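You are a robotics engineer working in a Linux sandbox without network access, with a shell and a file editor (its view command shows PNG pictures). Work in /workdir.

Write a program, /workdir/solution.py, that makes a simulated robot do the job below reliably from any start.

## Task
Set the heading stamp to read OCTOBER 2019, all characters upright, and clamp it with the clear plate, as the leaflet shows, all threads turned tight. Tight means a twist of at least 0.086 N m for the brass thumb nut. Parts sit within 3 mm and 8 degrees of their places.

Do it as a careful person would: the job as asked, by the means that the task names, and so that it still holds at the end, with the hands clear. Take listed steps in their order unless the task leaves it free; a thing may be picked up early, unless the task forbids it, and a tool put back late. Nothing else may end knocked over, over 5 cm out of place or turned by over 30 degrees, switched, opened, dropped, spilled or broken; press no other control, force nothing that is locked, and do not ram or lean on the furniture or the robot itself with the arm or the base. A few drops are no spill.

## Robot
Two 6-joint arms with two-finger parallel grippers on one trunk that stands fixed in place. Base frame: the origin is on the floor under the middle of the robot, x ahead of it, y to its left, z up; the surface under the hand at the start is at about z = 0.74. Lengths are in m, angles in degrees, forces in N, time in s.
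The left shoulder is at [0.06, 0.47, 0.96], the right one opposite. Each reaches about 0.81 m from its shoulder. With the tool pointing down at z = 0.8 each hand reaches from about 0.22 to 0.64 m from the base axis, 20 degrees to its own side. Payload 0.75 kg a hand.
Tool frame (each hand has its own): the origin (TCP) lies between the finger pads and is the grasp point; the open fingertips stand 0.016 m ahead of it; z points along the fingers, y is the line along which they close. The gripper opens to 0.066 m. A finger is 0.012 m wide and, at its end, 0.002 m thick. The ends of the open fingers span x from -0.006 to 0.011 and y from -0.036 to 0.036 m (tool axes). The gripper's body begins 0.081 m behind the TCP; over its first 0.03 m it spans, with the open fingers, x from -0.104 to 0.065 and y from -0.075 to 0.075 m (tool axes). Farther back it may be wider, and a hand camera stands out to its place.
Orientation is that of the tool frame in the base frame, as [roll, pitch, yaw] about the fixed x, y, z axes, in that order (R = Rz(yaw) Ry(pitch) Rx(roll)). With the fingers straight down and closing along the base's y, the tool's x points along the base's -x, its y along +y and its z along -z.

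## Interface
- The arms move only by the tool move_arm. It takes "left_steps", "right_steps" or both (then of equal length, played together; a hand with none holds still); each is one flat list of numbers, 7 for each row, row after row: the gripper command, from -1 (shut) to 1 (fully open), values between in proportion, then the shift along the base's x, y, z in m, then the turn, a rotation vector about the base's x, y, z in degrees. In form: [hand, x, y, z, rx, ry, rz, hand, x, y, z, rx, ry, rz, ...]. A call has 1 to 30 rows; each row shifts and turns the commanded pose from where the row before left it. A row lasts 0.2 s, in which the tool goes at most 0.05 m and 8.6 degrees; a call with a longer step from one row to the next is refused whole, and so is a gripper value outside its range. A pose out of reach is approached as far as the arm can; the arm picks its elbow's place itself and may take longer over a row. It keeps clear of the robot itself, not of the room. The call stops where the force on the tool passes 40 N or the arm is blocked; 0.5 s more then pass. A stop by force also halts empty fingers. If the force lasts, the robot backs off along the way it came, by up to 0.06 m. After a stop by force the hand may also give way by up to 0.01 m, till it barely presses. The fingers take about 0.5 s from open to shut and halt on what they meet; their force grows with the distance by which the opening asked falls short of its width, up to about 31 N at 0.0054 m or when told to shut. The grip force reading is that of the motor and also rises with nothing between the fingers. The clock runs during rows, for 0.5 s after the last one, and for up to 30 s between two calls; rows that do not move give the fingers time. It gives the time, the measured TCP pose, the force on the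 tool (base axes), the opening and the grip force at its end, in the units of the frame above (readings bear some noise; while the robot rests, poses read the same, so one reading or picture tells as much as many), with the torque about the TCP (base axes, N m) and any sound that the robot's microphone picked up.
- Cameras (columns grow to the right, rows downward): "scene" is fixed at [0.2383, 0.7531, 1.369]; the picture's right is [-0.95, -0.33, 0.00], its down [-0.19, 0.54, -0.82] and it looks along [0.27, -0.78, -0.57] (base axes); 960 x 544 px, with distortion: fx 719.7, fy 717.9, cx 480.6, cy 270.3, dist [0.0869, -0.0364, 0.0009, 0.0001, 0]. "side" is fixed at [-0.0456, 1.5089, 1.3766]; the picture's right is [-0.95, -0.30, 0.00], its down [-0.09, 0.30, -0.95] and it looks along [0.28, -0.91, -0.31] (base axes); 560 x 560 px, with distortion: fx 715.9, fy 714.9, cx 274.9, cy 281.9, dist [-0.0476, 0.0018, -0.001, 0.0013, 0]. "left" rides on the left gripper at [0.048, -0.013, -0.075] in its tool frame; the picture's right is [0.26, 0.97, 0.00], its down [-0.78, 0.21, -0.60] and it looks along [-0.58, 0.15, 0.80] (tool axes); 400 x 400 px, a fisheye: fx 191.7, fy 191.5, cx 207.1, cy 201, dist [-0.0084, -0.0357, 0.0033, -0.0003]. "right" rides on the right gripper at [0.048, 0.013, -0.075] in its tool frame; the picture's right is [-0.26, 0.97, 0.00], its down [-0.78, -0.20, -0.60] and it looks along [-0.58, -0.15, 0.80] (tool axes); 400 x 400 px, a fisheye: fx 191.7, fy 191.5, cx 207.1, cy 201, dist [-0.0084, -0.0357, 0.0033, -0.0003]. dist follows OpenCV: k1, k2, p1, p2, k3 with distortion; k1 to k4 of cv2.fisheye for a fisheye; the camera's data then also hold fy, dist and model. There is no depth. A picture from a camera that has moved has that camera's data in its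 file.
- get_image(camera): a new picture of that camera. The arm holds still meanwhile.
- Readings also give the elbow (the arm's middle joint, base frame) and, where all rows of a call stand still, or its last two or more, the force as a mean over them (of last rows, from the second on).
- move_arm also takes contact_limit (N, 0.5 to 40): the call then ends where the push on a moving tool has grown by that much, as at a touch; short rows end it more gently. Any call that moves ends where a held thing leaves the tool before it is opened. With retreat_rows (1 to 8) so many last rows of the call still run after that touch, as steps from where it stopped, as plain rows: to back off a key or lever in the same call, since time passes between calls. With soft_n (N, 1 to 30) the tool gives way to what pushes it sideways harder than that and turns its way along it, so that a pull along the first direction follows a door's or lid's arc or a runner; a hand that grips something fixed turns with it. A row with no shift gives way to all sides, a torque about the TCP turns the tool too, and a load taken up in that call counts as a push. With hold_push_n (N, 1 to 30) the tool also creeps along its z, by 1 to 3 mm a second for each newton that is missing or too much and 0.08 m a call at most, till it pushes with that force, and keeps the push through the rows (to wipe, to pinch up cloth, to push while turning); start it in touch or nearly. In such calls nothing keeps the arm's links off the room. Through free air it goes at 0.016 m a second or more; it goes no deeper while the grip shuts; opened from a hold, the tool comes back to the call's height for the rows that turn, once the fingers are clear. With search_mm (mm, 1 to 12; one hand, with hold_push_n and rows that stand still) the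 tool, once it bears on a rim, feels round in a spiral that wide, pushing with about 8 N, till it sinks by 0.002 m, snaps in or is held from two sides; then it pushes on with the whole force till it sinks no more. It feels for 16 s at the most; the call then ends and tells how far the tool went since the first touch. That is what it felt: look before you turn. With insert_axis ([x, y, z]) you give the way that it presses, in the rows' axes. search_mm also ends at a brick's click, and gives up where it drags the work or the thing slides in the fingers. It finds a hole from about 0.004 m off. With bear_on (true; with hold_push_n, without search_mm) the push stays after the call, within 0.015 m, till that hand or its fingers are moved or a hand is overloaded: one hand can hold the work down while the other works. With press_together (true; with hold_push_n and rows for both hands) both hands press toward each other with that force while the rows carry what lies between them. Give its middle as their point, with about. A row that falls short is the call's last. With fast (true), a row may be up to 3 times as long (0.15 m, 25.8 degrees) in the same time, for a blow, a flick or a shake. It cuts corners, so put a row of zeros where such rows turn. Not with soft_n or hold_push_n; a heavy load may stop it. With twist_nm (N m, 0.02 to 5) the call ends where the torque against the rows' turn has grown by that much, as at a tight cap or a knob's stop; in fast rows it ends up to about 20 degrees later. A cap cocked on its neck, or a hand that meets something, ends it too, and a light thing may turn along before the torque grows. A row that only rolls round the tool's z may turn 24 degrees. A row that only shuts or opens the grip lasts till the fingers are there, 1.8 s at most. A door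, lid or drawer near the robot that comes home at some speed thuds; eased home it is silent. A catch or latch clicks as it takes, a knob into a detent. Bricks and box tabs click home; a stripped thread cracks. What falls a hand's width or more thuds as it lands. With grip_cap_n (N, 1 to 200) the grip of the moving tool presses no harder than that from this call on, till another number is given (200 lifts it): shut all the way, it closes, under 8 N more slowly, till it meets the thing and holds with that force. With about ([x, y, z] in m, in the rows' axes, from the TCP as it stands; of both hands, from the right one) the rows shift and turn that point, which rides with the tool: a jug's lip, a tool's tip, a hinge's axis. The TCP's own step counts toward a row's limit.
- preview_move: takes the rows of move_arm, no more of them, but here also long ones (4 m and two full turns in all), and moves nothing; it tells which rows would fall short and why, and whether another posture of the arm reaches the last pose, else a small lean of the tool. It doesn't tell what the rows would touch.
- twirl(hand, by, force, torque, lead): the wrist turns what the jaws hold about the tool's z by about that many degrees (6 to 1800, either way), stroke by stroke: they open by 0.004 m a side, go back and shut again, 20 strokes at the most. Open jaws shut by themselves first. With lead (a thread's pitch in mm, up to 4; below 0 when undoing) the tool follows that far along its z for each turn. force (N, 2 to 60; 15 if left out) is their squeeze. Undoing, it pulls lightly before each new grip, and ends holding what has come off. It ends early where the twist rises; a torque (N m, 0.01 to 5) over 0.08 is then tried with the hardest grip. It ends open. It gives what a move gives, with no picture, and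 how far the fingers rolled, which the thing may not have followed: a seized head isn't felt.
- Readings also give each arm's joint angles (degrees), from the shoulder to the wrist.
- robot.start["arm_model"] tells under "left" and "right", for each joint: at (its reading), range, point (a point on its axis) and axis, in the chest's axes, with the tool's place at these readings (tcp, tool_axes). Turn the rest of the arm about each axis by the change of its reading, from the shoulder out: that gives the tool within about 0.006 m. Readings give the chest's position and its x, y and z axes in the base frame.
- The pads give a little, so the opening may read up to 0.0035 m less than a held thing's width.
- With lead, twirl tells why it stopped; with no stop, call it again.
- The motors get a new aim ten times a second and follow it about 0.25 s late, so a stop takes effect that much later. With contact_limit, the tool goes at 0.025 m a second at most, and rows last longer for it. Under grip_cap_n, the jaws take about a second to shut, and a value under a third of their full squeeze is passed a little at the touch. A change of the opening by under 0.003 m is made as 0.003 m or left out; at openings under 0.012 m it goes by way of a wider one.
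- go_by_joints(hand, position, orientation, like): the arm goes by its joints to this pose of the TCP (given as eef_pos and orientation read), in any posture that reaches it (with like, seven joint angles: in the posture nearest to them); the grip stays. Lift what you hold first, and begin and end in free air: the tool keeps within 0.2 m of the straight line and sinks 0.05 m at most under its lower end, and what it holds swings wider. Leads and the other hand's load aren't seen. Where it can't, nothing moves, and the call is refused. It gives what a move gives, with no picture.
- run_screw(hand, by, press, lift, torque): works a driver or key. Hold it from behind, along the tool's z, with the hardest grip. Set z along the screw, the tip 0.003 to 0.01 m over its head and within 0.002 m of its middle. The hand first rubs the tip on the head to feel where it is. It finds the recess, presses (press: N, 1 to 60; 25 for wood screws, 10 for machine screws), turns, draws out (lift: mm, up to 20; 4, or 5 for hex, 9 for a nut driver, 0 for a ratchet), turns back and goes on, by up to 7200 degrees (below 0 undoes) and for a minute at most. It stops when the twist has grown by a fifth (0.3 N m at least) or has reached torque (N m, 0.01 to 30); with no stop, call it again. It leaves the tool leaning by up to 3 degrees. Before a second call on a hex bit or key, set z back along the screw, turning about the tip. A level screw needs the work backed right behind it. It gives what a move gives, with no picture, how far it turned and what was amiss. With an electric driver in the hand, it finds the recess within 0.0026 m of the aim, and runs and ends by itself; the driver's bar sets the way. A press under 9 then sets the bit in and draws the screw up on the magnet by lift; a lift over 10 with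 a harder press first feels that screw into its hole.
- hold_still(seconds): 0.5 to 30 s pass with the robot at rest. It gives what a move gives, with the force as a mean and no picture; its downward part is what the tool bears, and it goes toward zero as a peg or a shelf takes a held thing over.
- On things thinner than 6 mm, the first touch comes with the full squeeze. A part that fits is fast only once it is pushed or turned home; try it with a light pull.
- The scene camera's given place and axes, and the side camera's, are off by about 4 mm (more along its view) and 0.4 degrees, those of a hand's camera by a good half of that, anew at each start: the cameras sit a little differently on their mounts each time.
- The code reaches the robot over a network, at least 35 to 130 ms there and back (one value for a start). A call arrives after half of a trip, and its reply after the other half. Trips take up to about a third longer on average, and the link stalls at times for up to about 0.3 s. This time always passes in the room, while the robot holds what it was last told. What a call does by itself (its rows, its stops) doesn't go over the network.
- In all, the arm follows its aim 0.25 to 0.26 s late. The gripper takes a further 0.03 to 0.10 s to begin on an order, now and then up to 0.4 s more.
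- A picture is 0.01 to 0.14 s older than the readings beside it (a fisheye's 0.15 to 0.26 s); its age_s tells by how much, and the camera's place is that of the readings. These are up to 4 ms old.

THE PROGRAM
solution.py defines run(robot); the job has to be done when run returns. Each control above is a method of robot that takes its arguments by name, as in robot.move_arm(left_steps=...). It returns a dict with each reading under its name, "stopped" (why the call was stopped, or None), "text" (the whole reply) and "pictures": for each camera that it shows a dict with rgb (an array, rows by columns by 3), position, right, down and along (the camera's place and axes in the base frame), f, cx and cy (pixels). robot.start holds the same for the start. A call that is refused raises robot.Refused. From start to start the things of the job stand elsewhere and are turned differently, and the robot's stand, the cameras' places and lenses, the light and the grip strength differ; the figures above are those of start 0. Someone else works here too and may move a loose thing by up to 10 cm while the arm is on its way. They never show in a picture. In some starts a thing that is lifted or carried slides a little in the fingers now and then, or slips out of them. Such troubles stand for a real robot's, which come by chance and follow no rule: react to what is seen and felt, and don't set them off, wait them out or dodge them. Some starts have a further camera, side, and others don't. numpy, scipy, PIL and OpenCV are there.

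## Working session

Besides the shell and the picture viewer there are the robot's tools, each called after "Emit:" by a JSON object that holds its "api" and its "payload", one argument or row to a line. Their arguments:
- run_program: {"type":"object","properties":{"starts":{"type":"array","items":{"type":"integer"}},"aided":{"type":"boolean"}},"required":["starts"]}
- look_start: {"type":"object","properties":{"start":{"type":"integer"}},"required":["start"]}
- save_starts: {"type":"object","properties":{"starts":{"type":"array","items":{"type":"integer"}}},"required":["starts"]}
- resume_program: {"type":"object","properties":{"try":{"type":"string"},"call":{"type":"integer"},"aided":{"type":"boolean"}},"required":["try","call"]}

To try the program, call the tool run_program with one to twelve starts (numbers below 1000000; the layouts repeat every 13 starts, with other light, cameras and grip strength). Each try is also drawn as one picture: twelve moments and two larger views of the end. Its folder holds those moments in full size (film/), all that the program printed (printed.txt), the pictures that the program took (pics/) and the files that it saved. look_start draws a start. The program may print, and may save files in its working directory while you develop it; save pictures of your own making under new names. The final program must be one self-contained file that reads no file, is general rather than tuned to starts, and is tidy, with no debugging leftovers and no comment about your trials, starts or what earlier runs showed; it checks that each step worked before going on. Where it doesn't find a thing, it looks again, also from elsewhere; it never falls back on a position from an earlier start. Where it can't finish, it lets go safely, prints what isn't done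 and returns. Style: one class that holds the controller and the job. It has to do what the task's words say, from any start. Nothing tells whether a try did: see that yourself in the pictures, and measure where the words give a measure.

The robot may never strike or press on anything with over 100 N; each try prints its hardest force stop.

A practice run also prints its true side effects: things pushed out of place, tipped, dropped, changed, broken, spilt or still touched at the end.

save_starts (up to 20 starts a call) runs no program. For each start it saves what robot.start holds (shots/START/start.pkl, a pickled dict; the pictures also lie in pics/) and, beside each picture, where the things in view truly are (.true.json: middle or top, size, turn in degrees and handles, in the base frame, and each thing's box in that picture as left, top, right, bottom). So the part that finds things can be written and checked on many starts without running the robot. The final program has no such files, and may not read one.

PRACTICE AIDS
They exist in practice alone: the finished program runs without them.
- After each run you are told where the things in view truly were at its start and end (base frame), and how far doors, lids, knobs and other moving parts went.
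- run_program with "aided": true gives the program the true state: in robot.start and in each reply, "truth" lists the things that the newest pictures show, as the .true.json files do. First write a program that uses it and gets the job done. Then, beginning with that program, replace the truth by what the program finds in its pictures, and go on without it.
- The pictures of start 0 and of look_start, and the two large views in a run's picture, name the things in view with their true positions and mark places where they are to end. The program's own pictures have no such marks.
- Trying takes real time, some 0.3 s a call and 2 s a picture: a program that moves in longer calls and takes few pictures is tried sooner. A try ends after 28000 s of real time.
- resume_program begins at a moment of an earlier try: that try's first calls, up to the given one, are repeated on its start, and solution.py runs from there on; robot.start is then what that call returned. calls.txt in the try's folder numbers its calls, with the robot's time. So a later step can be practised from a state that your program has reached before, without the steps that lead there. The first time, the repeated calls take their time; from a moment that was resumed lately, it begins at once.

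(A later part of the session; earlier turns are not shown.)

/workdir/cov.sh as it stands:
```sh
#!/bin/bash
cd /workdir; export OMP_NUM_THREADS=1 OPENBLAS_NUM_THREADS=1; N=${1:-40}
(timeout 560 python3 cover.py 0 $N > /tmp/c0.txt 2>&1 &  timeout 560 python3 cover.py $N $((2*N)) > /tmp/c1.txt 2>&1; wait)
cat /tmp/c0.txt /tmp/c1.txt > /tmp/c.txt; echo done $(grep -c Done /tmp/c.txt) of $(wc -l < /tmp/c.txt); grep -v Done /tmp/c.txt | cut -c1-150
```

View /workdir/view/a.png

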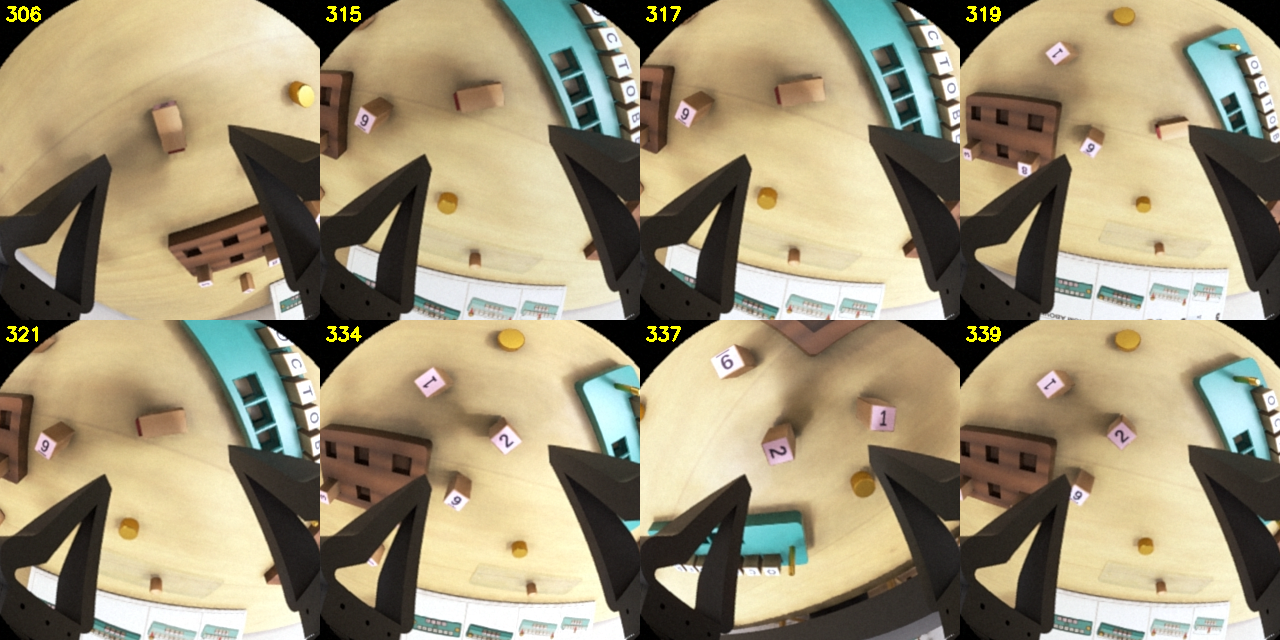

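```bash
cd /workdir; wc -l src/*.py solution.py; ./cov.sh 40 2>&1 | tail -8
```

```text
   186 src/a_base.py
   231 src/b_sight.py
   304 src/c_find.py
    72 src/d_calibrate.py
    43 src/dev_collect.py
    79 src/e_hand.py
   219 src/m_motion.py
   276 src/n_world.py
   297 src/o_skills.py
   291 src/p_job.py
    28 src/x_glide.py
    13 src/x_lift.py
    28 src/x_map.py
    16 src/x_more.py
    17 src/x_nut.py
    42 src/x_plate.py
    16 src/x_roll.py
    12 src/x_text.py
    28 src/x_torque.py
    51 src/z_dev.py
  2006 solution.py
  4255 total
done 77 of 80
6 Not done: setting peg 9, 0, and what fol 28 43 [] []
27 Not done: setting peg 4, O, and what fol 18 25 [] []
48 Not done: setting peg 4, O, and what fol 18 35 [] []
```

```bash
cd /workdir; cat src/a_*.py src/b_*.py
```

```text
"""Sets the heading stamp to OCTOBER 2019 and clamps it with the clear plate."""
import collections
import contextlib
import functools
import itertools
from types import SimpleNamespace

import cv2
import numpy as np
from scipy import ndimage, optimize
from scipy.spatial.transform import Rotation

deg = np.radians
UP = np.array([0.0, 0.0, 1.0])
HANDS = ("left", "right")

# The arms (m, rad).
UPPER_ARM = np.array([0.05955, 0.0, 0.3])
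FOREARM, WRIST_TO_TCP = 0.3, 0.1997
FLANGE = np.array([[0.0, 0, 1], [0, 1, 0], [-1, 0, 0]])
JOINT_LOW = deg([-100, -100, -85, -100, 12, -170])
JOINT_HIGH = deg([100, 69.3, 85, 100, 120, 170])
WRIST_REACH = 0.592  # farther out, the elbow's friction reads as a large force
SLIDING_LEAD = deg([0.03, 0.68, 0.42, 0.12, 0.15, 0.10])  # how far a joint trails its aim
STICKING_LEAD = deg([0.45, 1.25, 0.95, 0.60, 0.70, 0.55])
USUAL_SAG, MOST_SAG = deg([0, -1.1, -0.5, 0, 0.1, 0]), deg([3, 4, 7, 3, 5, 3])  # aim less reading, at rest
FULL_OPENING = 0.066
TIP_X, TIP_Z = 0.0037, 0.016  # the middle of a finger's end in the tool's axes
TABLE = 0.74
NEAR_EDGE = 0.195  # nothing is set down nearer to the robot


# ---------------------------------------------------------------- geometry

def spin(vector):
    return Rotation.from_rotvec(vector).as_matrix()


def spin_of(matrix):
    return Rotation.from_matrix(matrix).as_rotvec()


def about(axis, angle):
    """Rotation about the x (0), y (1) or z (2) axis."""
    i, j = (axis + 1) % 3, (axis + 2) % 3
    matrix = np.eye(3)
    matrix[i, i] = matrix[j, j] = np.cos(angle)
    matrix[j, i] = np.sin(angle)
    matrix[i, j] = -matrix[j, i]
    return matrix


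def pose(position, rotation=None):
    matrix = np.eye(4)
    matrix[:3, 3] = position
    if rotation is not None:
        matrix[:3, :3] = rotation
    return matrix


def nudge(six):
    """The pose of a shift and a rotation vector."""
    return pose(six[:3], spin(six[3:]))


def standing(xy, yaw=0.0, z=TABLE):
    return pose([xy[0], xy[1], z], about(2, yaw))


def inverse(matrix):
    return pose(-matrix[:3, :3].T @ matrix[:3, 3], matrix[:3, :3].T)


def apply(matrix, points):
    return np.asarray(points, float) @ matrix[:3, :3].T + matrix[:3, 3]


def shifted(matrix, shift):
    return pose(matrix[:3, 3] + shift, matrix[:3, :3])


def yaw_of(matrix):
    return np.arctan2(matrix[1, 0] - matrix[0, 1], matrix[0, 0] + matrix[1, 1])


def wrap(angle, period=2 * np.pi):
    return (angle + period / 2) % period - period / 2


def bearing(vector):
    return np.arctan2(vector[1], vector[0])


def norm(vector):
    return np.linalg.norm(vector, axis=-1)


def unit(vector):
    return vector / (norm(vector)[..., None] + 1e-12)


def pointing(heading, lean=0.0):
    """Fingers down, leaning toward the heading; the hand camera is on the side away from it."""
    return about(2, heading) @ about(1, -lean) @ np.diag([-1.0, 1, -1])


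def forward(shoulder, q):
    """The tool's pose at these joint angles."""
    upper = about(2, q[0]) @ about(1, q[1])
    fore = upper @ about(1, q[2])
    hand = fore @ about(0, q[3]) @ about(1, q[4]) @ about(0, q[5])
    tcp = shoulder + upper @ UPPER_ARM + fore[:, 0] * FOREARM + hand[:, 0] * WRIST_TO_TCP
    return pose(tcp, hand @ FLANGE)


def backward(shoulder, tool):
    """The joint angles for a tool pose (elbow up), and the wrist's distance from the shoulder."""
    wrist = tool[:3, 3] - tool[:3, 2] * WRIST_TO_TCP - shoulder
    out, distance, upper = np.hypot(*wrist[:2]), norm(wrist), norm(UPPER_ARM)
    cosine = (upper ** 2 + distance ** 2 - FOREARM ** 2) / (2 * upper * distance)
    rise = np.arctan2(wrist[2], out) + np.arccos(np.clip(cosine, -1, 1))
    fall = np.arctan2(upper * np.sin(rise) - wrist[2], out - upper * np.cos(rise))
    q0, q1 = bearing(wrist), np.arctan2(UPPER_ARM[2], UPPER_ARM[0]) - rise
    m = (about(2, q0) @ about(1, fall)).T @ tool[:3, :3] @ FLANGE.T
    q = [q0, q1, fall - q1, np.arctan2(m[1, 0], -m[2, 0]), np.arccos(np.clip(m[0, 0], -1, 1)),
         np.arctan2(m[0, 1], m[0, 2])]
    return np.array(q), distance


# ---------------------------------------------------------------- cameras

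def make_view(picture):
    axes = np.array([picture["right"], picture["down"], picture["along"]], float).T
    return SimpleNamespace(
        rgb=np.asarray(picture["rgb"], np.float32)[..., :3],
        pose=pose(picture["position"], Rotation.from_matrix(axes).as_matrix()),
        focal=np.array([picture["f"], picture.get("fy", picture["f"])]),
        centre=np.array([picture["cx"], picture["cy"]]),
        dist=np.r_[picture.get("dist", []), np.zeros(5)][:5],
        fisheye=picture.get("model") == "fisheye",
        clear=np.ones(np.shape(picture["rgb"])[:2], np.uint8))


def project(view, points):
    """The pixels at which points, given in the camera's axes, show."""
    x, y, z = np.moveaxis(np.asarray(points), -1, 0)
    k = view.dist
    if view.fisheye:
        radius = np.hypot(x, y) + 1e-12
        angle = np.minimum(np.arctan2(radius, z), 1.5)
        a2 = angle * angle
        scale = angle * (1 + a2 * (k[0] + a2 * (k[1] + a2 * (k[2] + a2 * k[3])))) / radius
        x, y = x * scale, y * scale
    else:
        x, y = x / np.maximum(z, 1e-3), y / np.maximum(z, 1e-3)
        r2 = np.minimum(x * x + y * y, 1.6)
        scale = 1 + r2 * (k[0] + r2 * (k[1] + r2 * k[4]))
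        x, y = (x * scale + 2 * k[2] * x * y + k[3] * (r2 + 2 * x * x),
                y * scale + 2 * k[3] * x * y + k[2] * (r2 + 2 * y * y))
    return np.stack([x, y], -1) * view.focal + view.centre


def rays(view, pixels):
    """Unit directions through pixels, in the camera's axes."""
    flat = ((np.asarray(pixels, float) - view.centre) / view.focal).reshape(-1, 1, 2)
    if view.fisheye:
        flat = cv2.fisheye.undistortPoints(flat, np.eye(3), view.dist[:4])
    else:
        flat = cv2.undistortPoints(flat, np.eye(3), view.dist)
    directions = unit(np.c_[flat.reshape(-1, 2), np.ones(len(flat))])
    return directions.reshape(np.shape(pixels)[:-1] + (3,))


def on_level(camera, directions, z):
    """Where rays from a camera meet the level z."""
    directions = directions @ camera[:3, :3].T
    return camera[:3, 3] + directions * ((z - camera[2, 3]) / np.minimum(directions[..., 2], -1e-3))[..., None]


def sample(image, pixels, mode=cv2.INTER_LINEAR):
    """Image values at a list or a grid of pixels."""
    grid = np.asarray(pixels, np.float32)
    if grid.ndim == 2:
        return cv2.remap(image, grid[None], None, mode)[0]
    return cv2.remap(image, grid, None, mode)



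# ---------------------------------------------------------------- colours

def flat_grid(half_x, half_y, step):
    """Points of a plane, laid out as a picture with x to the right and y up."""
    xs, ys = (np.arange(-round(half / step), round(half / step) + 1) * step for half in (half_x, half_y))
    x, y = np.meshgrid(xs, -ys)
    return np.stack([x, y, 0 * x], -1)


def tints(rgb):
    """Redness and blueness against green, which light and shade leave much alone."""
    logs = np.log(np.maximum(rgb, 0) + 6)
    return np.stack([logs[..., 0] - logs[..., 1], logs[..., 2] - logs[..., 1]], -1)


def is_teal(rgb):
    return (rgb[..., 1] - rgb[..., 0]) / (rgb[..., 1] + rgb[..., 0] + 12) > 0.08


def blur(image, sigma):
    return cv2.GaussianBlur(np.asarray(image, np.float32), (0, 0), sigma)


def peaks(score, least, apart):
    """Rows and columns of local maxima, the best first."""
    top = (score == ndimage.maximum_filter(score, apart)) & (score > least)
    return sorted(zip(*np.nonzero(top)), key=lambda cell: -score[cell])


# ---------------------------------------------------------------- labels

def oval(x, y, wide, high, start=0, end=360):
    return [(x + wide * np.cos(a), y + high * np.sin(a)) for a in deg(np.linspace(start, end, 17))]


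GLYPHS = {  # middle lines of the strokes, in mm
    "O": [oval(0, 0.3, 3.4, 4.1)],
    "C": [oval(0.2, 0.3, 3.2, 4.1, 35, 325)],
    "T": [[(-3.2, 4.3), (3.2, 4.3)], [(0, 4.2), (0, -3.8)]],
    "B": [oval(0.4, 2.4, 2, 1.9, 90, -90) + [(-2.4, 0.5)],
          oval(0.9, -1.7, 1.9, 2, 90, -90) + [(-2.5, -3.7), (-2.5, 4.3), (0.5, 4.3)]],
    "E": [[(2.8, 4.3), (-2.3, 4.3), (-2.3, -3.6), (3, -3.6)], [(-2.2, 0.4), (2.4, 0.4)]],
    "R": [[(-2.4, -3.8), (-2.4, 4.3)] + oval(0.7, 2.1, 2.1, 2.2, 90, -90) + [(-2.4, 0)], [(0.7, 0), (2.7, -3.9)]],
    "N": [[(-2.6, -3.8), (-2.3, 4.6), (2.5, -4), (2.7, 4.5)]],
    "V": [[(-3, 4.4), (0, -4.1), (3, 4.4)]],
    "M": [[(-3, -3.8), (-2.5, 4.8), (0, -3.5), (2.5, 4.8), (3, -3.8)]],
    "2": [oval(0, 2.3, 2.2, 2, 170, -45) + [(-1.7, -2.3), (-2.4, -3.7), (2.4, -3.7)]],
    "0": [oval(0, 0.4, 2, 4.2)],
    "1": [[(-1.3, 3.2), (0.3, 4.5), (0.2, -3.7)], [(-1.5, -3.7), (1.9, -3.7)]],
    "9": [oval(0, 2, 2.2, 2.4), oval(-0.2, 0.1, 2.5, 3.8, 30, -135), [(-3.5, -6.2), (3.5, -6.2)]],
    "8": [oval(0, 2.5, 2.1, 2), oval(0, -1.6, 2.3, 2.2)],
    "3": [oval(-0.2, 2.5, 2.1, 1.9, 165, -95), oval(-0.1, -1.6, 2.3, 2.1, 90, -165)],
}
LABEL_GRID = flat_grid(0.009, 0.009, 0.0005)
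LABEL_RIM = np.abs(LABEL_GRID).max(-1)


@functools.lru_cache(None)
def label_picture(glyph, softness):
    """Paper and ink of a label on LABEL_GRID, blurred by so many tenths of a mm."""
    fine = flat_grid(0.012, 0.012, 0.0001)
    ink = np.zeros(fine.shape[:2], np.uint8)
    for stroke in GLYPHS[glyph]:
        underline = stroke[0][1] < -5
        cv2.polylines(ink, [np.int32(np.array(stroke) * [80, -80] + 960)], False, 1, 6 if underline else 12, shift=3)
    paper = np.abs(fine).max(-1) < 0.00745
    return tuple(blur(layer, softness)[30:211:5, 30:211:5] for layer in (paper, ink))


def likeness(a, b):
    return float(unit(a - a.mean()) @ unit(b - b.mean()))


def softness_at(view, point):
    return int(np.clip(0.9e4 * norm(point) / view.focal[0], 4, 16))


def fit_label(view, glyph, label):
    """Refines a label's pose in the camera's axes; a change of size counts as one of distance."""
    paper, ink = label_picture(glyph, softness_at(view, label[:3, 3]))
    basis = np.stack([np.ones(paper.size), paper.ravel(), ink.ravel()], 1)
    inner, label = LABEL_RIM.ravel() < 0.0066, label.copy()
    x, y = LABEL_GRID[..., 0].ravel(), LABEL_GRID[..., 1].ravel()
    for _ in range(8):
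        rgb = sample(view.rgb, project(view, apply(label, LABEL_GRID)), cv2.INTER_CUBIC).reshape(-1, 3)
        seen = np.where(inner, 1.0, 0.6)
        gains = np.linalg.lstsq(basis * seen[:, None], rgb[:, 2] * seen, rcond=None)[0]
        model = basis @ gains
        down, right = (slope.ravel() / 0.0005 for slope in np.gradient(model.reshape(paper.shape)))
        slopes = np.stack([right, -down, -down * x - right * y, right * x - down * y], 1)
        step = np.linalg.lstsq(np.c_[slopes, basis] * seen[:, None], (model - rgb[:, 2]) * seen, rcond=None)[0]
        step = np.clip(step[:4], -np.array([0.001, 0.001, 0.1, 0.05]), [0.001, 0.001, 0.1, 0.05])
        label = label @ pose([step[0], step[1], 0], about(2, step[2]))
        label[:3, 3] /= 1 + step[3]
        if norm(step[:2]) < 2e-5 and norm(step[2:]) < 0.003:
            break
    return SimpleNamespace(glyph=glyph, pose=label, whole=likeness(rgb[:, 2], model),
                           score=likeness(rgb[inner].sum(1), -ink.ravel()[inner]))


def read_label(view, guess, glyphs=tuple(GLYPHS)):
    """Readings of the label near a pose in the camera's axes, the likeliest first."""
    softness = softness_at(view, guess[:3, 3])
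    paper, ink = label_picture("O", softness)
    plain = paper - blur(ink, 5)
    grid, found = flat_grid(0.014, 0.014, 0.0005), []
    for angle in deg(np.arange(0, 90, 7.5)):
        turned = guess @ pose([0, 0, 0], about(2, angle))
        blue = sample(view.rgb, project(view, apply(turned, grid)))[..., 2]
        _, best, _, (column, row) = cv2.minMaxLoc(cv2.matchTemplate(blue, plain, cv2.TM_CCOEFF_NORMED))
        found.append((best, turned @ pose(grid[row + 18, column + 18])))
    square = max(found, key=lambda item: item[0])[1]
    grid, found = flat_grid(0.008, 0.008, 0.0005), []
    for quarter in range(4):
        turned = square @ pose([0, 0, 0], about(2, quarter * np.pi / 2))
        grey = -sample(view.rgb, project(view, apply(turned, grid))).sum(-1)
        for glyph in glyphs:
            match = cv2.matchTemplate(grey, label_picture(glyph, softness)[1][6:-6, 6:-6], cv2.TM_CCOEFF_NORMED)
            _, best, _, (column, row) = cv2.minMaxLoc(match)
            found.append((best, glyph, turned @ pose(grid[row + 12, column + 12])))
    found.sort(key=lambda item: -item[0])
    readings = [fit_label(view, glyph, start) for best, glyph, start in found[:7] if best > max(0.5, found[0][0] - 0.2)]
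    return sorted(readings, key=lambda reading: -reading.score)


# ---------------------------------------------------------------- outlines

def rectangle(x, y, half_x, half_y, z, margin, step=0.003):
    """Points along the sides of a rectangle, each with its outward direction."""
    marks = []
    for axis, (along, across) in enumerate(((half_x, half_y), (half_y, half_x))):
        for t, side in itertools.product(np.linspace(margin - along, along - margin, int(2 * along / step)), (-1, 1)):
            point, out = np.roll([t, side * across], axis), np.roll([0, side], axis)
            marks.append([x + point[0], y + point[1], z, *out, 0, -out[1], out[0], 0])
    return np.array(marks, float)


def find_edges(view, place, marks, reach, strength):
    """Looks across each mark (point, outward, along) for the edge that strength(inside, outside) rates best."""
    points = apply(place, marks[:, :3])
    at = project(view, points)
    out, along = (project(view, points + 1e-4 * marks[:, k:k + 3] @ place[:3, :3].T) - at for k in (3, 6))
    along = unit(along)
    across = along[:, ::-1] * [1, -1]
    across *= np.where((across * out).sum(1) < 0, -1, 1)[:, None]
    offsets = np.arange(-reach - 2, reach + 2.01, 0.25)
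    line = at[:, None] + across[:, None] * offsets[:, None]
    profile = sum(sample(view.rgb, line + k * along[:, None], cv2.INTER_CUBIC) for k in (-1, 0, 1)) / 3
    rating = strength(profile[:, 2:-14], profile[:, 14:-2], profile[:, 10:-6] - profile[:, 6:-10])
    rows, best = np.arange(len(at)), np.clip(rating.argmax(1), 1, rating.shape[1] - 2)
    before, top, after = (rating[rows, best + k] for k in (-1, 0, 1))
    good = (top >= np.maximum(before, after)) & (np.minimum(before, after) > 0) & (top > 1)
    good &= sample(view.clear, line[:, ::8], cv2.INTER_NEAREST).all(1)
    offset = offsets[best + 8] + np.clip(0.125 * (before - after) / (before - 2 * top + after - 1e-6), -0.2, 0.2)
    return at + across * offset[:, None], across, good


def fit_outline(view, place, marks, strength, spread, reaches=(4, 2.5, 1.5)):
    """Refines a thing's pose in the camera's axes on its edges.

    spread tells how far each of its three shifts and three turns may be off at first.
    """
    six, spread = np.zeros(6), np.asarray(spread, float)
    for reach in reaches:
        edges, across, good = find_edges(view, place @ nudge(six), marks, reach, strength)

        def misses(change):
            return ((project(view, apply(place @ nudge(change), marks[:, :3])) - edges) * across).sum(1)

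        for scale in (reach / 2, reach / 4, reach / 5, reach / 5):
            miss = misses(six)
            slopes = np.stack([(misses(six + 1e-5 * axis) - miss) / 1e-5 for axis in np.eye(6)], 1)
            weights = good / (1 + (miss / scale) ** 2)
            firmness = slopes.T @ (slopes * weights[:, None]) + np.diag(spread ** -2)
            six = six - np.linalg.solve(firmness, slopes.T @ (weights * miss) + six / spread ** 2)
    hits = good & (np.abs(misses(six)) < np.maximum(0.7, 0.0005 * view.focal[0] / norm(apply(place, marks[:, :3]))))
    shown = sample(view.clear, edges, cv2.INTER_NEAREST) > 0
    return SimpleNamespace(pose=place @ nudge(six), hits=int(hits.sum()), score=hits.sum() / (shown.sum() + 3),
                           firmness=firmness, points=marks[hits, :3], edges=edges[hits], across=across[hits])


FRAME_HEIGHT, PITCH, ROW = 0.018, 0.02044, 0.0179
POCKETS = np.array([((k - 3) * PITCH, ROW, 0) for k in range(7)] + [((k - 1.5) * PITCH, -ROW, 0) for k in range(4)])
FRAME_RIM = rectangle(0, 0, 0.098, 0.0329, FRAME_HEIGHT, 0.009, 0.004)
MOUTHS = [rectangle(x, y, 0.0088, 0.0088, FRAME_HEIGHT, 0.003, 0.004) * [1, 1, 1, -1, -1, 1, 1, 1, 1] for x, y, _ in POCKETS]
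FRAME_MARKS = np.vstack([FRAME_RIM] + MOUTHS + [FRAME_RIM[FRAME_RIM[:, 3] != 0]] * 2)  # the ends count threefold
LOOK_ALIKES = ([pose([k * PITCH, 0, 0]) for k in (-2, -1, 1, 2)]
               + [pose([k * PITCH, 0, 0], about(2, np.pi)) for k in (-1.5, -0.5, 0, 0.5, 1.5)])


def teal_edge(inside, outside, change):
    return norm(change) / 8 * is_teal(inside) * ((change[..., 1] < 0) | (change[..., 0] > change[..., 1] + 5))


def finger_marks():
    """The outlines of the open fingers' ends as the hand camera sees them, in the tool's axes."""
    marks = []
    for side in (-1, 1):
        front, back = (np.array([TIP_X + x, side * FULL_OPENING / 2, TIP_Z]) for x in (0.0051, -0.0051))
        for start, along, out, steps in (
                (front, (0.21, 0.41 * side, -1), (1, side / 2, 0), np.arange(3, 35, 2)),
                (back, (-0.33, 0.08 * side, -1), (0, -side, 0), np.arange(4, 45, 3)),
                (front, (-1, 0, 0), (0, -side, 1), np.arange(2, 9))):
            marks += [np.r_[start + np.array(along) * step / 1000, out, along] for step in steps]
    return np.array(marks)


def dark_edge(inside, outside, change):
    return change.sum(-1) / 30 * (inside.max(-1) < 0.7 * outside.max(-1))


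def hide(view, corners, margin=2):
    """Marks what a convex body, given by corners in the camera's axes, covers of the view."""
    shares = np.linspace(0, 1, 7)[:, None, None, None]
    points = corners[:, None] * shares + corners[None] * (1 - shares)
    hull = np.int32(np.round(cv2.convexHull(np.float32(project(view, points.reshape(-1, 3))))))
    cv2.fillConvexPoly(view.clear, hull, 0)
    cv2.polylines(view.clear, [hull], True, 0, 2 * margin - 1)


def hide_hand(view, mount, width):
    """Marks the fingers, the gripper's body and the fisheye's dark corners."""
    rows, columns = np.indices(view.clear.shape)
    view.clear &= np.hypot(columns - view.centre[0], rows - view.centre[1]) < 1.0 * view.focal[0] + 5
    view.clear &= rows < view.centre[1] + 0.7 * view.focal[1]
    for side in (-1, 1):
        corners = np.array([[0.0094, 0, 0.016], [-0.001, 0, 0.016], [0.019, 0.018, -0.028], [-0.025, 0.004, -0.055],
                            [0.02, 0.04, -0.05], [-0.03, 0.04, -0.06]]) * [1, side, 1] + [0, side * width / 2, 0]
        hide(view, apply(inverse(mount), corners))
```

```bash
cd /workdir; cat src/c_*.py src/d_cal*.py
```

```text
# ---------------------------------------------------------------- finding things

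PEG_HALF, PEG_HEIGHT, RUBBER = 0.008, 0.033, 0.003
NUT_RADIUS, NUT_HEIGHT = 0.009, 0.014
KNOB_RADIUS, KNOB_HEIGHT, SHEET = 0.008, 0.026, 0.006
STUD_X, STUD_HEIGHT, LEDGE, RACK_HEIGHT, RACK_FLOOR = 0.085, 0.05, 0.002, 0.018, 0.008
RACK_SIZES = np.array([(0.088, 0.063), (0.064, 0.043)])  # half their lengths and widths
BODIES = {  # boxes in each thing's own axes: at the middle of its top, for the frame of its foot
    "peg": [((-PEG_HALF, -PEG_HALF, -PEG_HEIGHT), (PEG_HALF, PEG_HALF, 0))],
    "nut": [((-NUT_RADIUS, -NUT_RADIUS, -NUT_HEIGHT), (NUT_RADIUS, NUT_RADIUS, 0))],
    "plate": [((-KNOB_RADIUS, -KNOB_RADIUS, -KNOB_HEIGHT), (KNOB_RADIUS, KNOB_RADIUS, 0)),
              ((-0.095, -0.028, -KNOB_HEIGHT), (0.095, 0.028, SHEET - KNOB_HEIGHT))],
    "frame": [((-0.098, -0.033, 0), (0.098, 0.033, FRAME_HEIGHT))]
    + [((x - 0.003, -0.003, 0), (x + 0.003, 0.003, STUD_HEIGHT)) for x in (-STUD_X, STUD_X)],
}


class Thing(SimpleNamespace):
    __eq__, __hash__ = object.__eq__, object.__hash__


def make_thing(kind, place, boxes=None, **more):
    return Thing(kind=kind, pose=place, boxes=np.array(boxes or BODIES[kind], float),
                 **{"glyph": None, "sure": True, "sightings": [], "distance": 1.0, "shot": None, **more})


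def corners_of(box):
    return np.array(list(itertools.product(*np.transpose(box))))


def distance_to(thing, points):
    """How far points are from a thing; below zero inside it."""
    local = apply(inverse(thing.pose), points)[..., None, :]
    gaps = np.maximum(thing.boxes[:, 0] - local, local - thing.boxes[:, 1])
    return (norm(np.maximum(gaps, 0)) + np.minimum(gaps.max(-1), 0)).min(-1)


def middle_of(thing):
    return apply(thing.pose, thing.boxes[0].mean(0))


def is_lying(thing):
    return bool(thing.pose[2, 2] < 0.5)


def from_above(view, camera, z, step=0.001, distance=0.27):
    """The picture laid onto the level z: its points, colours, and where it shows them well."""
    points = flat_grid(0.22, 0.22, step) + [camera[0, 3], camera[1, 3], z]
    local = apply(inverse(camera), points)
    pixels = project(view, local)
    shown = (sample(view.clear, pixels, cv2.INTER_NEAREST) > 0) & (local[..., 2] > 0)
    shown &= norm(local) < min(distance, (camera[2, 3] - z) / 0.6)
    return points, sample(view.rgb, pixels), shown


def stands_out(values, shown, inner, outer):
    """By how much a spot of the inner size exceeds its surround, sizes in cells."""
    weights = shown.astype(np.float32)
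    sums = [[cv2.boxFilter(np.float32(layer), -1, (size, size), normalize=False) for size in (inner, inner + 4, outer)]
            for layer in (values * weights, weights)]
    (spot, near, far), (spot_area, near_area, far_area) = sums
    return (spot / inner ** 2 - (far - near) / (far_area - near_area + 1)) * (spot_area > 0.95 * inner ** 2)


def find_labels(view, camera):
    """Readings of all labels on standing pegs, with poses in the camera's axes."""
    points, rgb, shown = from_above(view, camera, TABLE + PEG_HEIGHT + 0.003)
    paper = cv2.morphologyEx(np.log(rgb[..., 2] + 6), cv2.MORPH_CLOSE, np.ones((5, 5)))
    found = []
    for cell in peaks(stands_out(paper, shown, 11, 27), 0.15, 15)[:30]:
        readings = read_label(view, inverse(camera) @ pose(points[cell]))
        if readings and readings[0].score > 0.75 and readings[0].whole > 0.75:
            place = readings[0].pose[:3, 3]
            if abs(apply(camera, place)[2] - points[cell][2]) < 0.02 and all(
                    norm(other[0].pose[:3, 3] - place) > 0.01 for other in found):
                found.append(readings)
    return found


def blob_rectangles(mask, points, least_area):
    """The pose and half sizes of the smallest rectangle round each large patch, its long side along x."""
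    patches, count = ndimage.label(mask)
    cell, found = abs(points[0, 1, 0] - points[0, 0, 0]), []
    for patch in range(1, count + 1):
        inside = points[patches == patch]
        if len(inside) * cell ** 2 > least_area:
            middle, sizes, angle = cv2.minAreaRect(np.float32(inside[:, :2]))
            found.append((standing(middle, deg(angle + 90 * (sizes[0] < sizes[1]))), np.sort(sizes)[::-1] / 2))
    return found


def tidied(mask, fill, trim):
    mask = cv2.morphologyEx(np.uint8(mask), cv2.MORPH_CLOSE, np.ones((fill, fill)))
    return cv2.morphologyEx(mask, cv2.MORPH_OPEN, cv2.getStructuringElement(cv2.MORPH_ELLIPSE, (trim, trim))) > 0


def best_rectangle(shares, points, half):
    """The mean and the pose of the rectangle of this half size that covers most of a map."""
    grid, found = flat_grid(0.12, 0.12, abs(points[0, 1, 0] - points[0, 0, 0])), []
    for yaw in deg(np.arange(0, 180, 2)):
        inside = np.float32(np.all(np.abs(grid @ about(2, yaw))[..., :2] < half, -1))
        _, best, _, (column, row) = cv2.minMaxLoc(cv2.filter2D(np.float32(shares), -1, inside / inside.sum(), borderType=cv2.BORDER_CONSTANT))
        found.append((best, standing(points[row, column], yaw)))
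    return max(found, key=lambda item: item[0])


def find_furniture(sights):
    """The racks (dark wood) and the leaflet (paler than the table), from many views and their cameras."""
    points = flat_grid(0.35, 0.6, 0.003) + [0.55, -0.05, TABLE]
    votes = np.zeros((2, 2) + points.shape[:2])
    for (view, camera), (k, height) in itertools.product(sights, enumerate((RACK_HEIGHT, 0))):
        local = apply(inverse(camera), points + UP * height)
        pixels = project(view, local)
        rgb, shown = sample(view.rgb, pixels), sample(view.clear, pixels, cv2.INTER_NEAREST) * (norm(local) < 0.4)
        looks = np.dstack([tints(rgb), np.log(rgb[..., 1] + 6)])
        red, blue, light = np.moveaxis(looks - np.median(looks[(shown > 0) & (points[..., 0] < 0.66)], 0), -1, 0)
        weight = shown * ((camera[2, 3] - TABLE) / norm(local)) ** 4 * (1 if height else rgb[..., 1] < 250)
        like = (red > 0) & (red + 0.9 * blue - 0.07 * light > 0.145) if height else (blue > 0.2) & ~is_teal(rgb)
        votes[k] += [weight * like, weight]
    dark, pale = votes[:, 0] / (votes[:, 1] + 0.01)
    things = []
    for half in RACK_SIZES:
        share, place = best_rectangle(dark, points, half)
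        if share > 0.5:
            things.append(make_thing("rack", place, [((*(-half - 0.002), 0), (*(half + 0.002), RACK_HEIGHT))]))
            dark[distance_to(things[-1], points) < 0.005] = 0
    patches, count = ndimage.label(tidied(pale > 0.5, 3, 13))
    sheet = patches == 1 + np.argmax([np.sum(patches == patch + 1) for patch in range(count)] or [0])
    rows = np.nonzero(sheet.any(1))[0]
    if len(rows) > 40:
        x, y = points[rows, sheet[rows].argmax(1), :2].T
        slope = np.median((x[20:] - x[:-20]) / (y[20:] - y[:-20]))
        edge = standing([np.percentile(x - slope * (y - y.mean()), 25), y.mean()], -np.arctan(slope))
        half = max(0.24, 0.45 - np.ptp(y) / 2)
        things.append(make_thing("leaflet", edge @ pose([0, 0, 0], about(1, deg(25))), [((0, -half, 0), (0.2, half, 0.31))]))
    return things


def fit_on_table(view, camera, place, marks, strength, spread, reaches):
    """Fits a thing that rests as place says but for a shift and a turn along the table; poses in the base frame."""
    along = np.abs(place[2, :3]) < 0.5
    spreads = np.r_[np.where(along, spread[0], 0.0003), np.where(along, 0.002, spread[1])]
    fit = fit_outline(view, inverse(camera) @ place, marks, strength, spreads, reaches)
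    found = camera @ fit.pose
    fit.pose = pose([*found[:2, 3], place[2, 3]], about(2, yaw_of(found @ inverse(place))) @ place[:3, :3])
    return fit


def fit_frame(view, camera, place):
    return fit_on_table(view, camera, place, FRAME_MARKS, teal_edge, (0.01, 0.1), (5, 3, 2, 1.5))


def merit(fit):
    return fit.hits * fit.score


def best_frame_fit(view, camera, guesses):
    """The frame's best fit near the guesses or, since its pockets repeat, near a pose that looks alike."""
    best = max((fit_frame(view, camera, guess) for guess in guesses), key=merit)
    for _ in range(2):
        rival = max((fit_frame(view, camera, best.pose @ other) for other in LOOK_ALIKES), key=merit)
        if merit(rival) < 1.25 * merit(best):
            break
        best = rival
    return best


def frame_guesses(view, camera):
    """Poses of the frame that suit the teal patches, which may show only a part of it."""
    points, rgb, shown = from_above(view, camera, TABLE + FRAME_HEIGHT, 0.002, 0.33)
    return [place @ pose([end * (half[0] - 0.099), 0, 0], about(2, turn))
            for place, half in blob_rectangles(tidied(is_teal(rgb) & shown, 5, 1), points, 0.004)
            if 0.06 < half[0] < 0.112 and 0.027 < half[1] < 0.045 for turn in (0, np.pi) for end in (-1, 0, 1)]


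def cylinder(radius, height):
    ring = np.array([radius * about(2, angle)[:, 0] for angle in deg(np.arange(0, 360, 15))])
    return [np.vstack([ring, ring - UP * height]), ring]


SHAPES = {  # convex parts of even colour
    "nut": cylinder(0.0088, 0.0133),
    "plate": cylinder(0.0078, 0.0183),
    "peg": [corners_of(box) for box in (
        ((-PEG_HALF, -PEG_HALF, RUBBER - PEG_HEIGHT), (PEG_HALF, PEG_HALF, 0)),
        ((-PEG_HALF, -PEG_HALF, RUBBER - PEG_HEIGHT), (-PEG_HALF, PEG_HALF, 0)),
        ((-0.007, -0.007, -PEG_HEIGHT), (0.007, 0.007, RUBBER - PEG_HEIGHT)),
        ((-0.0075, -0.0075, 0), (0.0075, 0.0075, 0)))],
}
PLATE_RIM = rectangle(0, 0, 0.095, 0.028, SHEET - KNOB_HEIGHT, 0.008)


def paint_shape(kind, place, eye, middle, half, step):
    """One layer for each part of a thing, as the eye sees it on a level grid round a middle."""
    parts = SHAPES[kind]
    canvas = np.zeros((4 * round(half / step) + 1,) * 2, np.uint8)
    for k in sorted(range(len(parts)), key=lambda k: -norm(apply(place, parts[k].mean(0)) - eye) * (k != 1)):
        flat = on_level(pose(eye), apply(place, parts[k]) - eye, middle[2]) - middle
        cells = np.round((flat[:, :2] * [1, -1] + half) / step * 32)
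        cv2.fillConvexPoly(canvas, cv2.convexHull(np.int32(cells)), k + 1, shift=4)
    return [blur(canvas == k + 1, 0.007 * norm(middle - eye) / step)[::2, ::2] for k in range(len(parts))]


def match_shape(view, camera, kind, places, reach, step):
    """Shifts a thing along the table till its parts explain most of the picture's fine detail."""
    middle, eye = apply(places[0], SHAPES[kind][0].mean(0)), camera[:3, 3]
    half, coarse = 0.028 if kind == "peg" else 0.02, 0.004 / step
    pixels = project(view, apply(inverse(camera), flat_grid(half + reach, half + reach, step) + middle))
    shown = np.float32(sample(view.clear, pixels, cv2.INTER_NEAREST))[..., None]
    rgb = sample(view.rgb, pixels)
    looks = np.dstack([tints(rgb), np.log(rgb[..., 1] + 6)]) * [1.5, 1, 0.6] * shown
    detail = np.float32((looks - blur(looks, coarse) / (blur(shown, coarse)[..., None] + 1e-6)) * shown)
    best = SimpleNamespace(gain=-1.0)
    for place in places:
        layers = np.array([layer - blur(layer, coarse) for layer in paint_shape(kind, place, eye, middle, half, step)])
        sums = np.array([[cv2.matchTemplate(channel, layer, cv2.TM_CCORR) for channel in cv2.split(detail)] for layer in layers])
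        overlap = np.einsum("ixy,jxy->ij", layers, layers) + 1e-6 / step ** 2 * np.eye(len(layers))
        colours = np.einsum("ij,jcxy->icxy", np.linalg.inv(overlap), sums)
        gains = (colours * sums).sum((0, 1))
        fine = cv2.resize(gains, None, fx=3, fy=3, interpolation=cv2.INTER_CUBIC)
        _, gain, _, cell = cv2.minMaxLoc(fine)
        if gain > best.gain:
            column, row = np.array(cell) // 3
            near = blur(np.abs(layers).sum(0) > 0.1, 1) > 0.1
            window = detail[row:row + len(near), column:column + len(near)]
            best = SimpleNamespace(
                gain=gain, score=gain / (np.sum(window[near] ** 2) + 1e-6), colours=colours[:, :, row, column] / [1.5, 1, 0.6],
                pose=shifted(place, [*((np.array(cell) - (len(fine) - 1) / 2) * step / 3 * [1, -1]), 0]),
                shown=shown[row:row + len(near), column:column + len(near)][near].mean())
    return best


def upright(kind, xy, yaw):
    return standing(xy, yaw, TABLE - BODIES[kind][0][0][2])


def lying(middle, heading):
    """The pose of a peg on its side whose label faces the heading."""
    return standing(middle, heading, TABLE + PEG_HALF) @ pose([0, 0, 0], about(1, np.pi / 2)) @ pose([0, 0, 0.015])


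def fit_lying(view, camera, xy):
    fit = match_shape(view, camera, "peg", [lying(xy, heading) for heading in deg(np.arange(0, 360, 10))], 0.014, 0.001)
    headings = bearing(fit.pose[:3, 2]) + deg(np.arange(-8, 9, 2))
    return match_shape(view, camera, "peg", [lying(apply(fit.pose, [0, 0, -0.015]), heading) for heading in headings], 0.002, 0.0005)


def fit_round(view, camera, kind, place):
    return match_shape(view, camera, kind, [match_shape(view, camera, kind, [place], 0.008, 0.001).pose], 0.002, 0.0005)


def fit_plate(view, camera, knob):
    """Turns the plate about its knob till its bluish sheet fits; gives the step of tint at its rim and the pose."""
    def step_at(yaw, gap):
        place = inverse(camera) @ knob @ pose([0, 0, 0], about(2, yaw))
        pixels = [project(view, apply(place, PLATE_RIM[:, :3] + side * gap * PLATE_RIM[:, 3:6])) for side in (-1, 1)]
        inside, outside = (tints(sample(view.rgb, at)) for at in pixels)
        shown = np.all([sample(view.clear, at, cv2.INTER_NEAREST) for at in pixels], 0)
        return np.clip((inside - outside) @ [-0.7, 1], -0.15, 0.15)[shown].sum() / (shown.sum() + 20)

    yaw = max(deg(np.arange(0, 180, 2)), key=lambda yaw: step_at(yaw, 0.003))
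    near = yaw + deg(np.arange(-3, 3.1, 0.25))
    steps = np.array([step_at(yaw, 0.0015) + step_at(yaw, 0.0025) for yaw in near]) / 2
    return steps.max(), knob @ pose([0, 0, 0], about(2, np.average(near, weights=np.exp((steps - steps.max()) / 0.004))))


def without(view, camera, things):
    """The view with these things marked as not clear."""
    view = SimpleNamespace(**{**vars(view), "clear": view.clear.copy()})
    for thing in things:
        for box in thing.boxes:
            corners = apply(inverse(camera) @ thing.pose, corners_of(box + [[-0.0025], [0.0025]]))
            if thing.kind != "leaflet" and norm(corners).min() < 0.35:
                hide(view, corners, 1)
    return view


def find_loose(view, camera, known):
    """Nuts, the plate and pegs on their sides, away from the known things."""
    view = without(view, camera, known)
    points, rgb, shown = from_above(view, camera, TABLE + 0.012)
    shown &= points[..., 0] > NEAR_EDGE - 0.02
    for thing in known:
        if thing.kind == "leaflet":
            shown &= apply(inverse(thing.pose), points)[..., 0] < -0.004
    brass, wood = stands_out(tints(rgb) @ [-0.5, -1], shown, 13, 35), stands_out(tints(rgb) @ [1, 0.15], shown, 13, 41)
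    found = []
    for cell in peaks(brass, 0.22, 21)[:3]:
        fit = fit_round(view, camera, "nut", upright("nut", points[cell], 0))
        if fit.score > 0.55 and fit.shown > 0.8:
            found.append(make_thing("nut", fit.pose))
    for cell in peaks(wood, 0.045, 31)[:5]:
        if brass[cell] > 0.3 or any(distance_to(thing, points[cell]) < 0.01 for thing in found if thing.kind != "plate"):
            continue
        knob, peg = fit_round(view, camera, "plate", upright("plate", points[cell], 0)), fit_lying(view, camera, points[cell])
        if knob.gain > 0.55 * peg.gain:
            step, place = fit_plate(view, camera, knob.pose)
            if knob.score > 0.35 and knob.shown > 0.8 and step > 0.025:
                found.append(make_thing("plate", place))
        elif peg.score > 0.48 and peg.shown > 0.8:
            found.append(make_thing("peg", peg.pose, sure=peg.colours[2, 0] > 0.24))
    return found


# ---------------------------------------------------------------- calibration

MODEL_SPREAD = np.r_[deg([0.8, 0.5, 0.5, 2.5, 2, 3]), 0.004, 0.0015, 0.0012, [0.0007] * 3, [deg(0.4)] * 3]


def tool_at(arm, q, model=None):
    """Where the tool truly is. An arm's model holds joint offsets, a shift of its base and one of its camera."""
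    model = arm.model if model is None else model
    return forward(arm.shoulder + model[6:9], q + model[:6])


def mount_of(arm, model=None):
    return inverse(arm.fingers.pose @ nudge((arm.model if model is None else model)[9:]))


def calibrate(arms, tracks, levels, level_spread):
    """Fits the arms' models so that all sightings of each label agree; gives the labels' poses.

    A track lists (shot, pose in the camera's axes) for a label that has not moved; levels are their heights.
    """
    shots = list({id(shot): shot for track in tracks for shot, _ in track}.values())
    number = {id(shot): k for k, shot in enumerate(shots)}
    label_of, shot_of = np.array([(k, number[id(shot)]) for k, track in enumerate(tracks) for shot, _ in track]).T
    seen = np.array([label for track in tracks for _, label in track])
    distance, size = norm(seen[:, :3, 3]), len(MODEL_SPREAD)
    stiffness = [np.linalg.cholesky(arm.fingers.firmness).T for arm in arms]

    def cameras(arm, model):
        mount = mount_of(arm, model)
        return np.array([tool_at(arm, shot.q, model) @ mount if shot.arm is arm else 0 * mount for shot in shots])

    def misses(camera, models, labels):
        camera, labels = camera[shot_of], labels[label_of]
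        local = np.einsum("nji,nj->ni", camera[:, :3, :3], labels[:, :3] - camera[:, :3, 3])
        turned = camera[:, :3, :3] @ seen[:, :3, :3]
        yaw = np.arctan2(turned[:, 1, 0] - turned[:, 0, 1], turned[:, 0, 0] + turned[:, 1, 1])
        return np.c_[(unit(local) - unit(seen[:, :3, 3])) / 0.0015, np.log(norm(local) / distance) / 0.04,
                     wrap(yaw - labels[:, 3], np.pi / 2) / (0.2 * distance)].ravel()

    def priors(models, labels):
        return np.r_[(models / MODEL_SPREAD).ravel(), (labels[:, 2] - levels) / level_spread,
                     np.ravel([rigid @ model[9:] for rigid, model in zip(stiffness, models)])]

    def split(x):
        return x[:size * len(arms)].reshape(-1, size), x[size * len(arms):].reshape(-1, 4)

    firsts = [tool_at(shot.arm, shot.q) @ mount_of(shot.arm) @ label for (shot, label), *_ in tracks]
    x = np.r_[np.ravel([arm.model for arm in arms]),
              np.ravel([[*first[:2, 3], level, yaw_of(first)] for first, level in zip(firsts, levels)])]
    for tolerance in (20, 5, 2, 2):
        known = [cameras(arm, model) for arm, model in zip(arms, split(x)[0])]

        def errors(change):
            models, labels = split(x + change)
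            camera = sum(cameras(arm, model) if moved.any() else same
                         for arm, model, moved, same in zip(arms, models, split(change)[0], known))
            return np.r_[misses(camera, models, labels), priors(models, labels)]

        error, step = errors(0 * x), 0 * x
        slopes = np.array([errors(1e-6 * axis) - error for axis in np.eye(len(x))]).T / 1e-6
        weights = np.ones(len(error))
        for _ in range(6):
            left = norm((error + slopes @ step)[:5 * len(seen)].reshape(-1, 5))
            weights[:5 * len(seen)] = np.repeat(1 / (1 + (left / tolerance) ** 2), 5)
            step = -np.linalg.solve(slopes.T @ (slopes * weights[:, None]) + np.eye(len(x)), slopes.T @ (weights * error))
        x = x + step
    models, labels = split(x)
    for arm, model in zip(arms, models):
        arm.model = model
    return [standing(label, label[3], label[2]) for label in labels]
```

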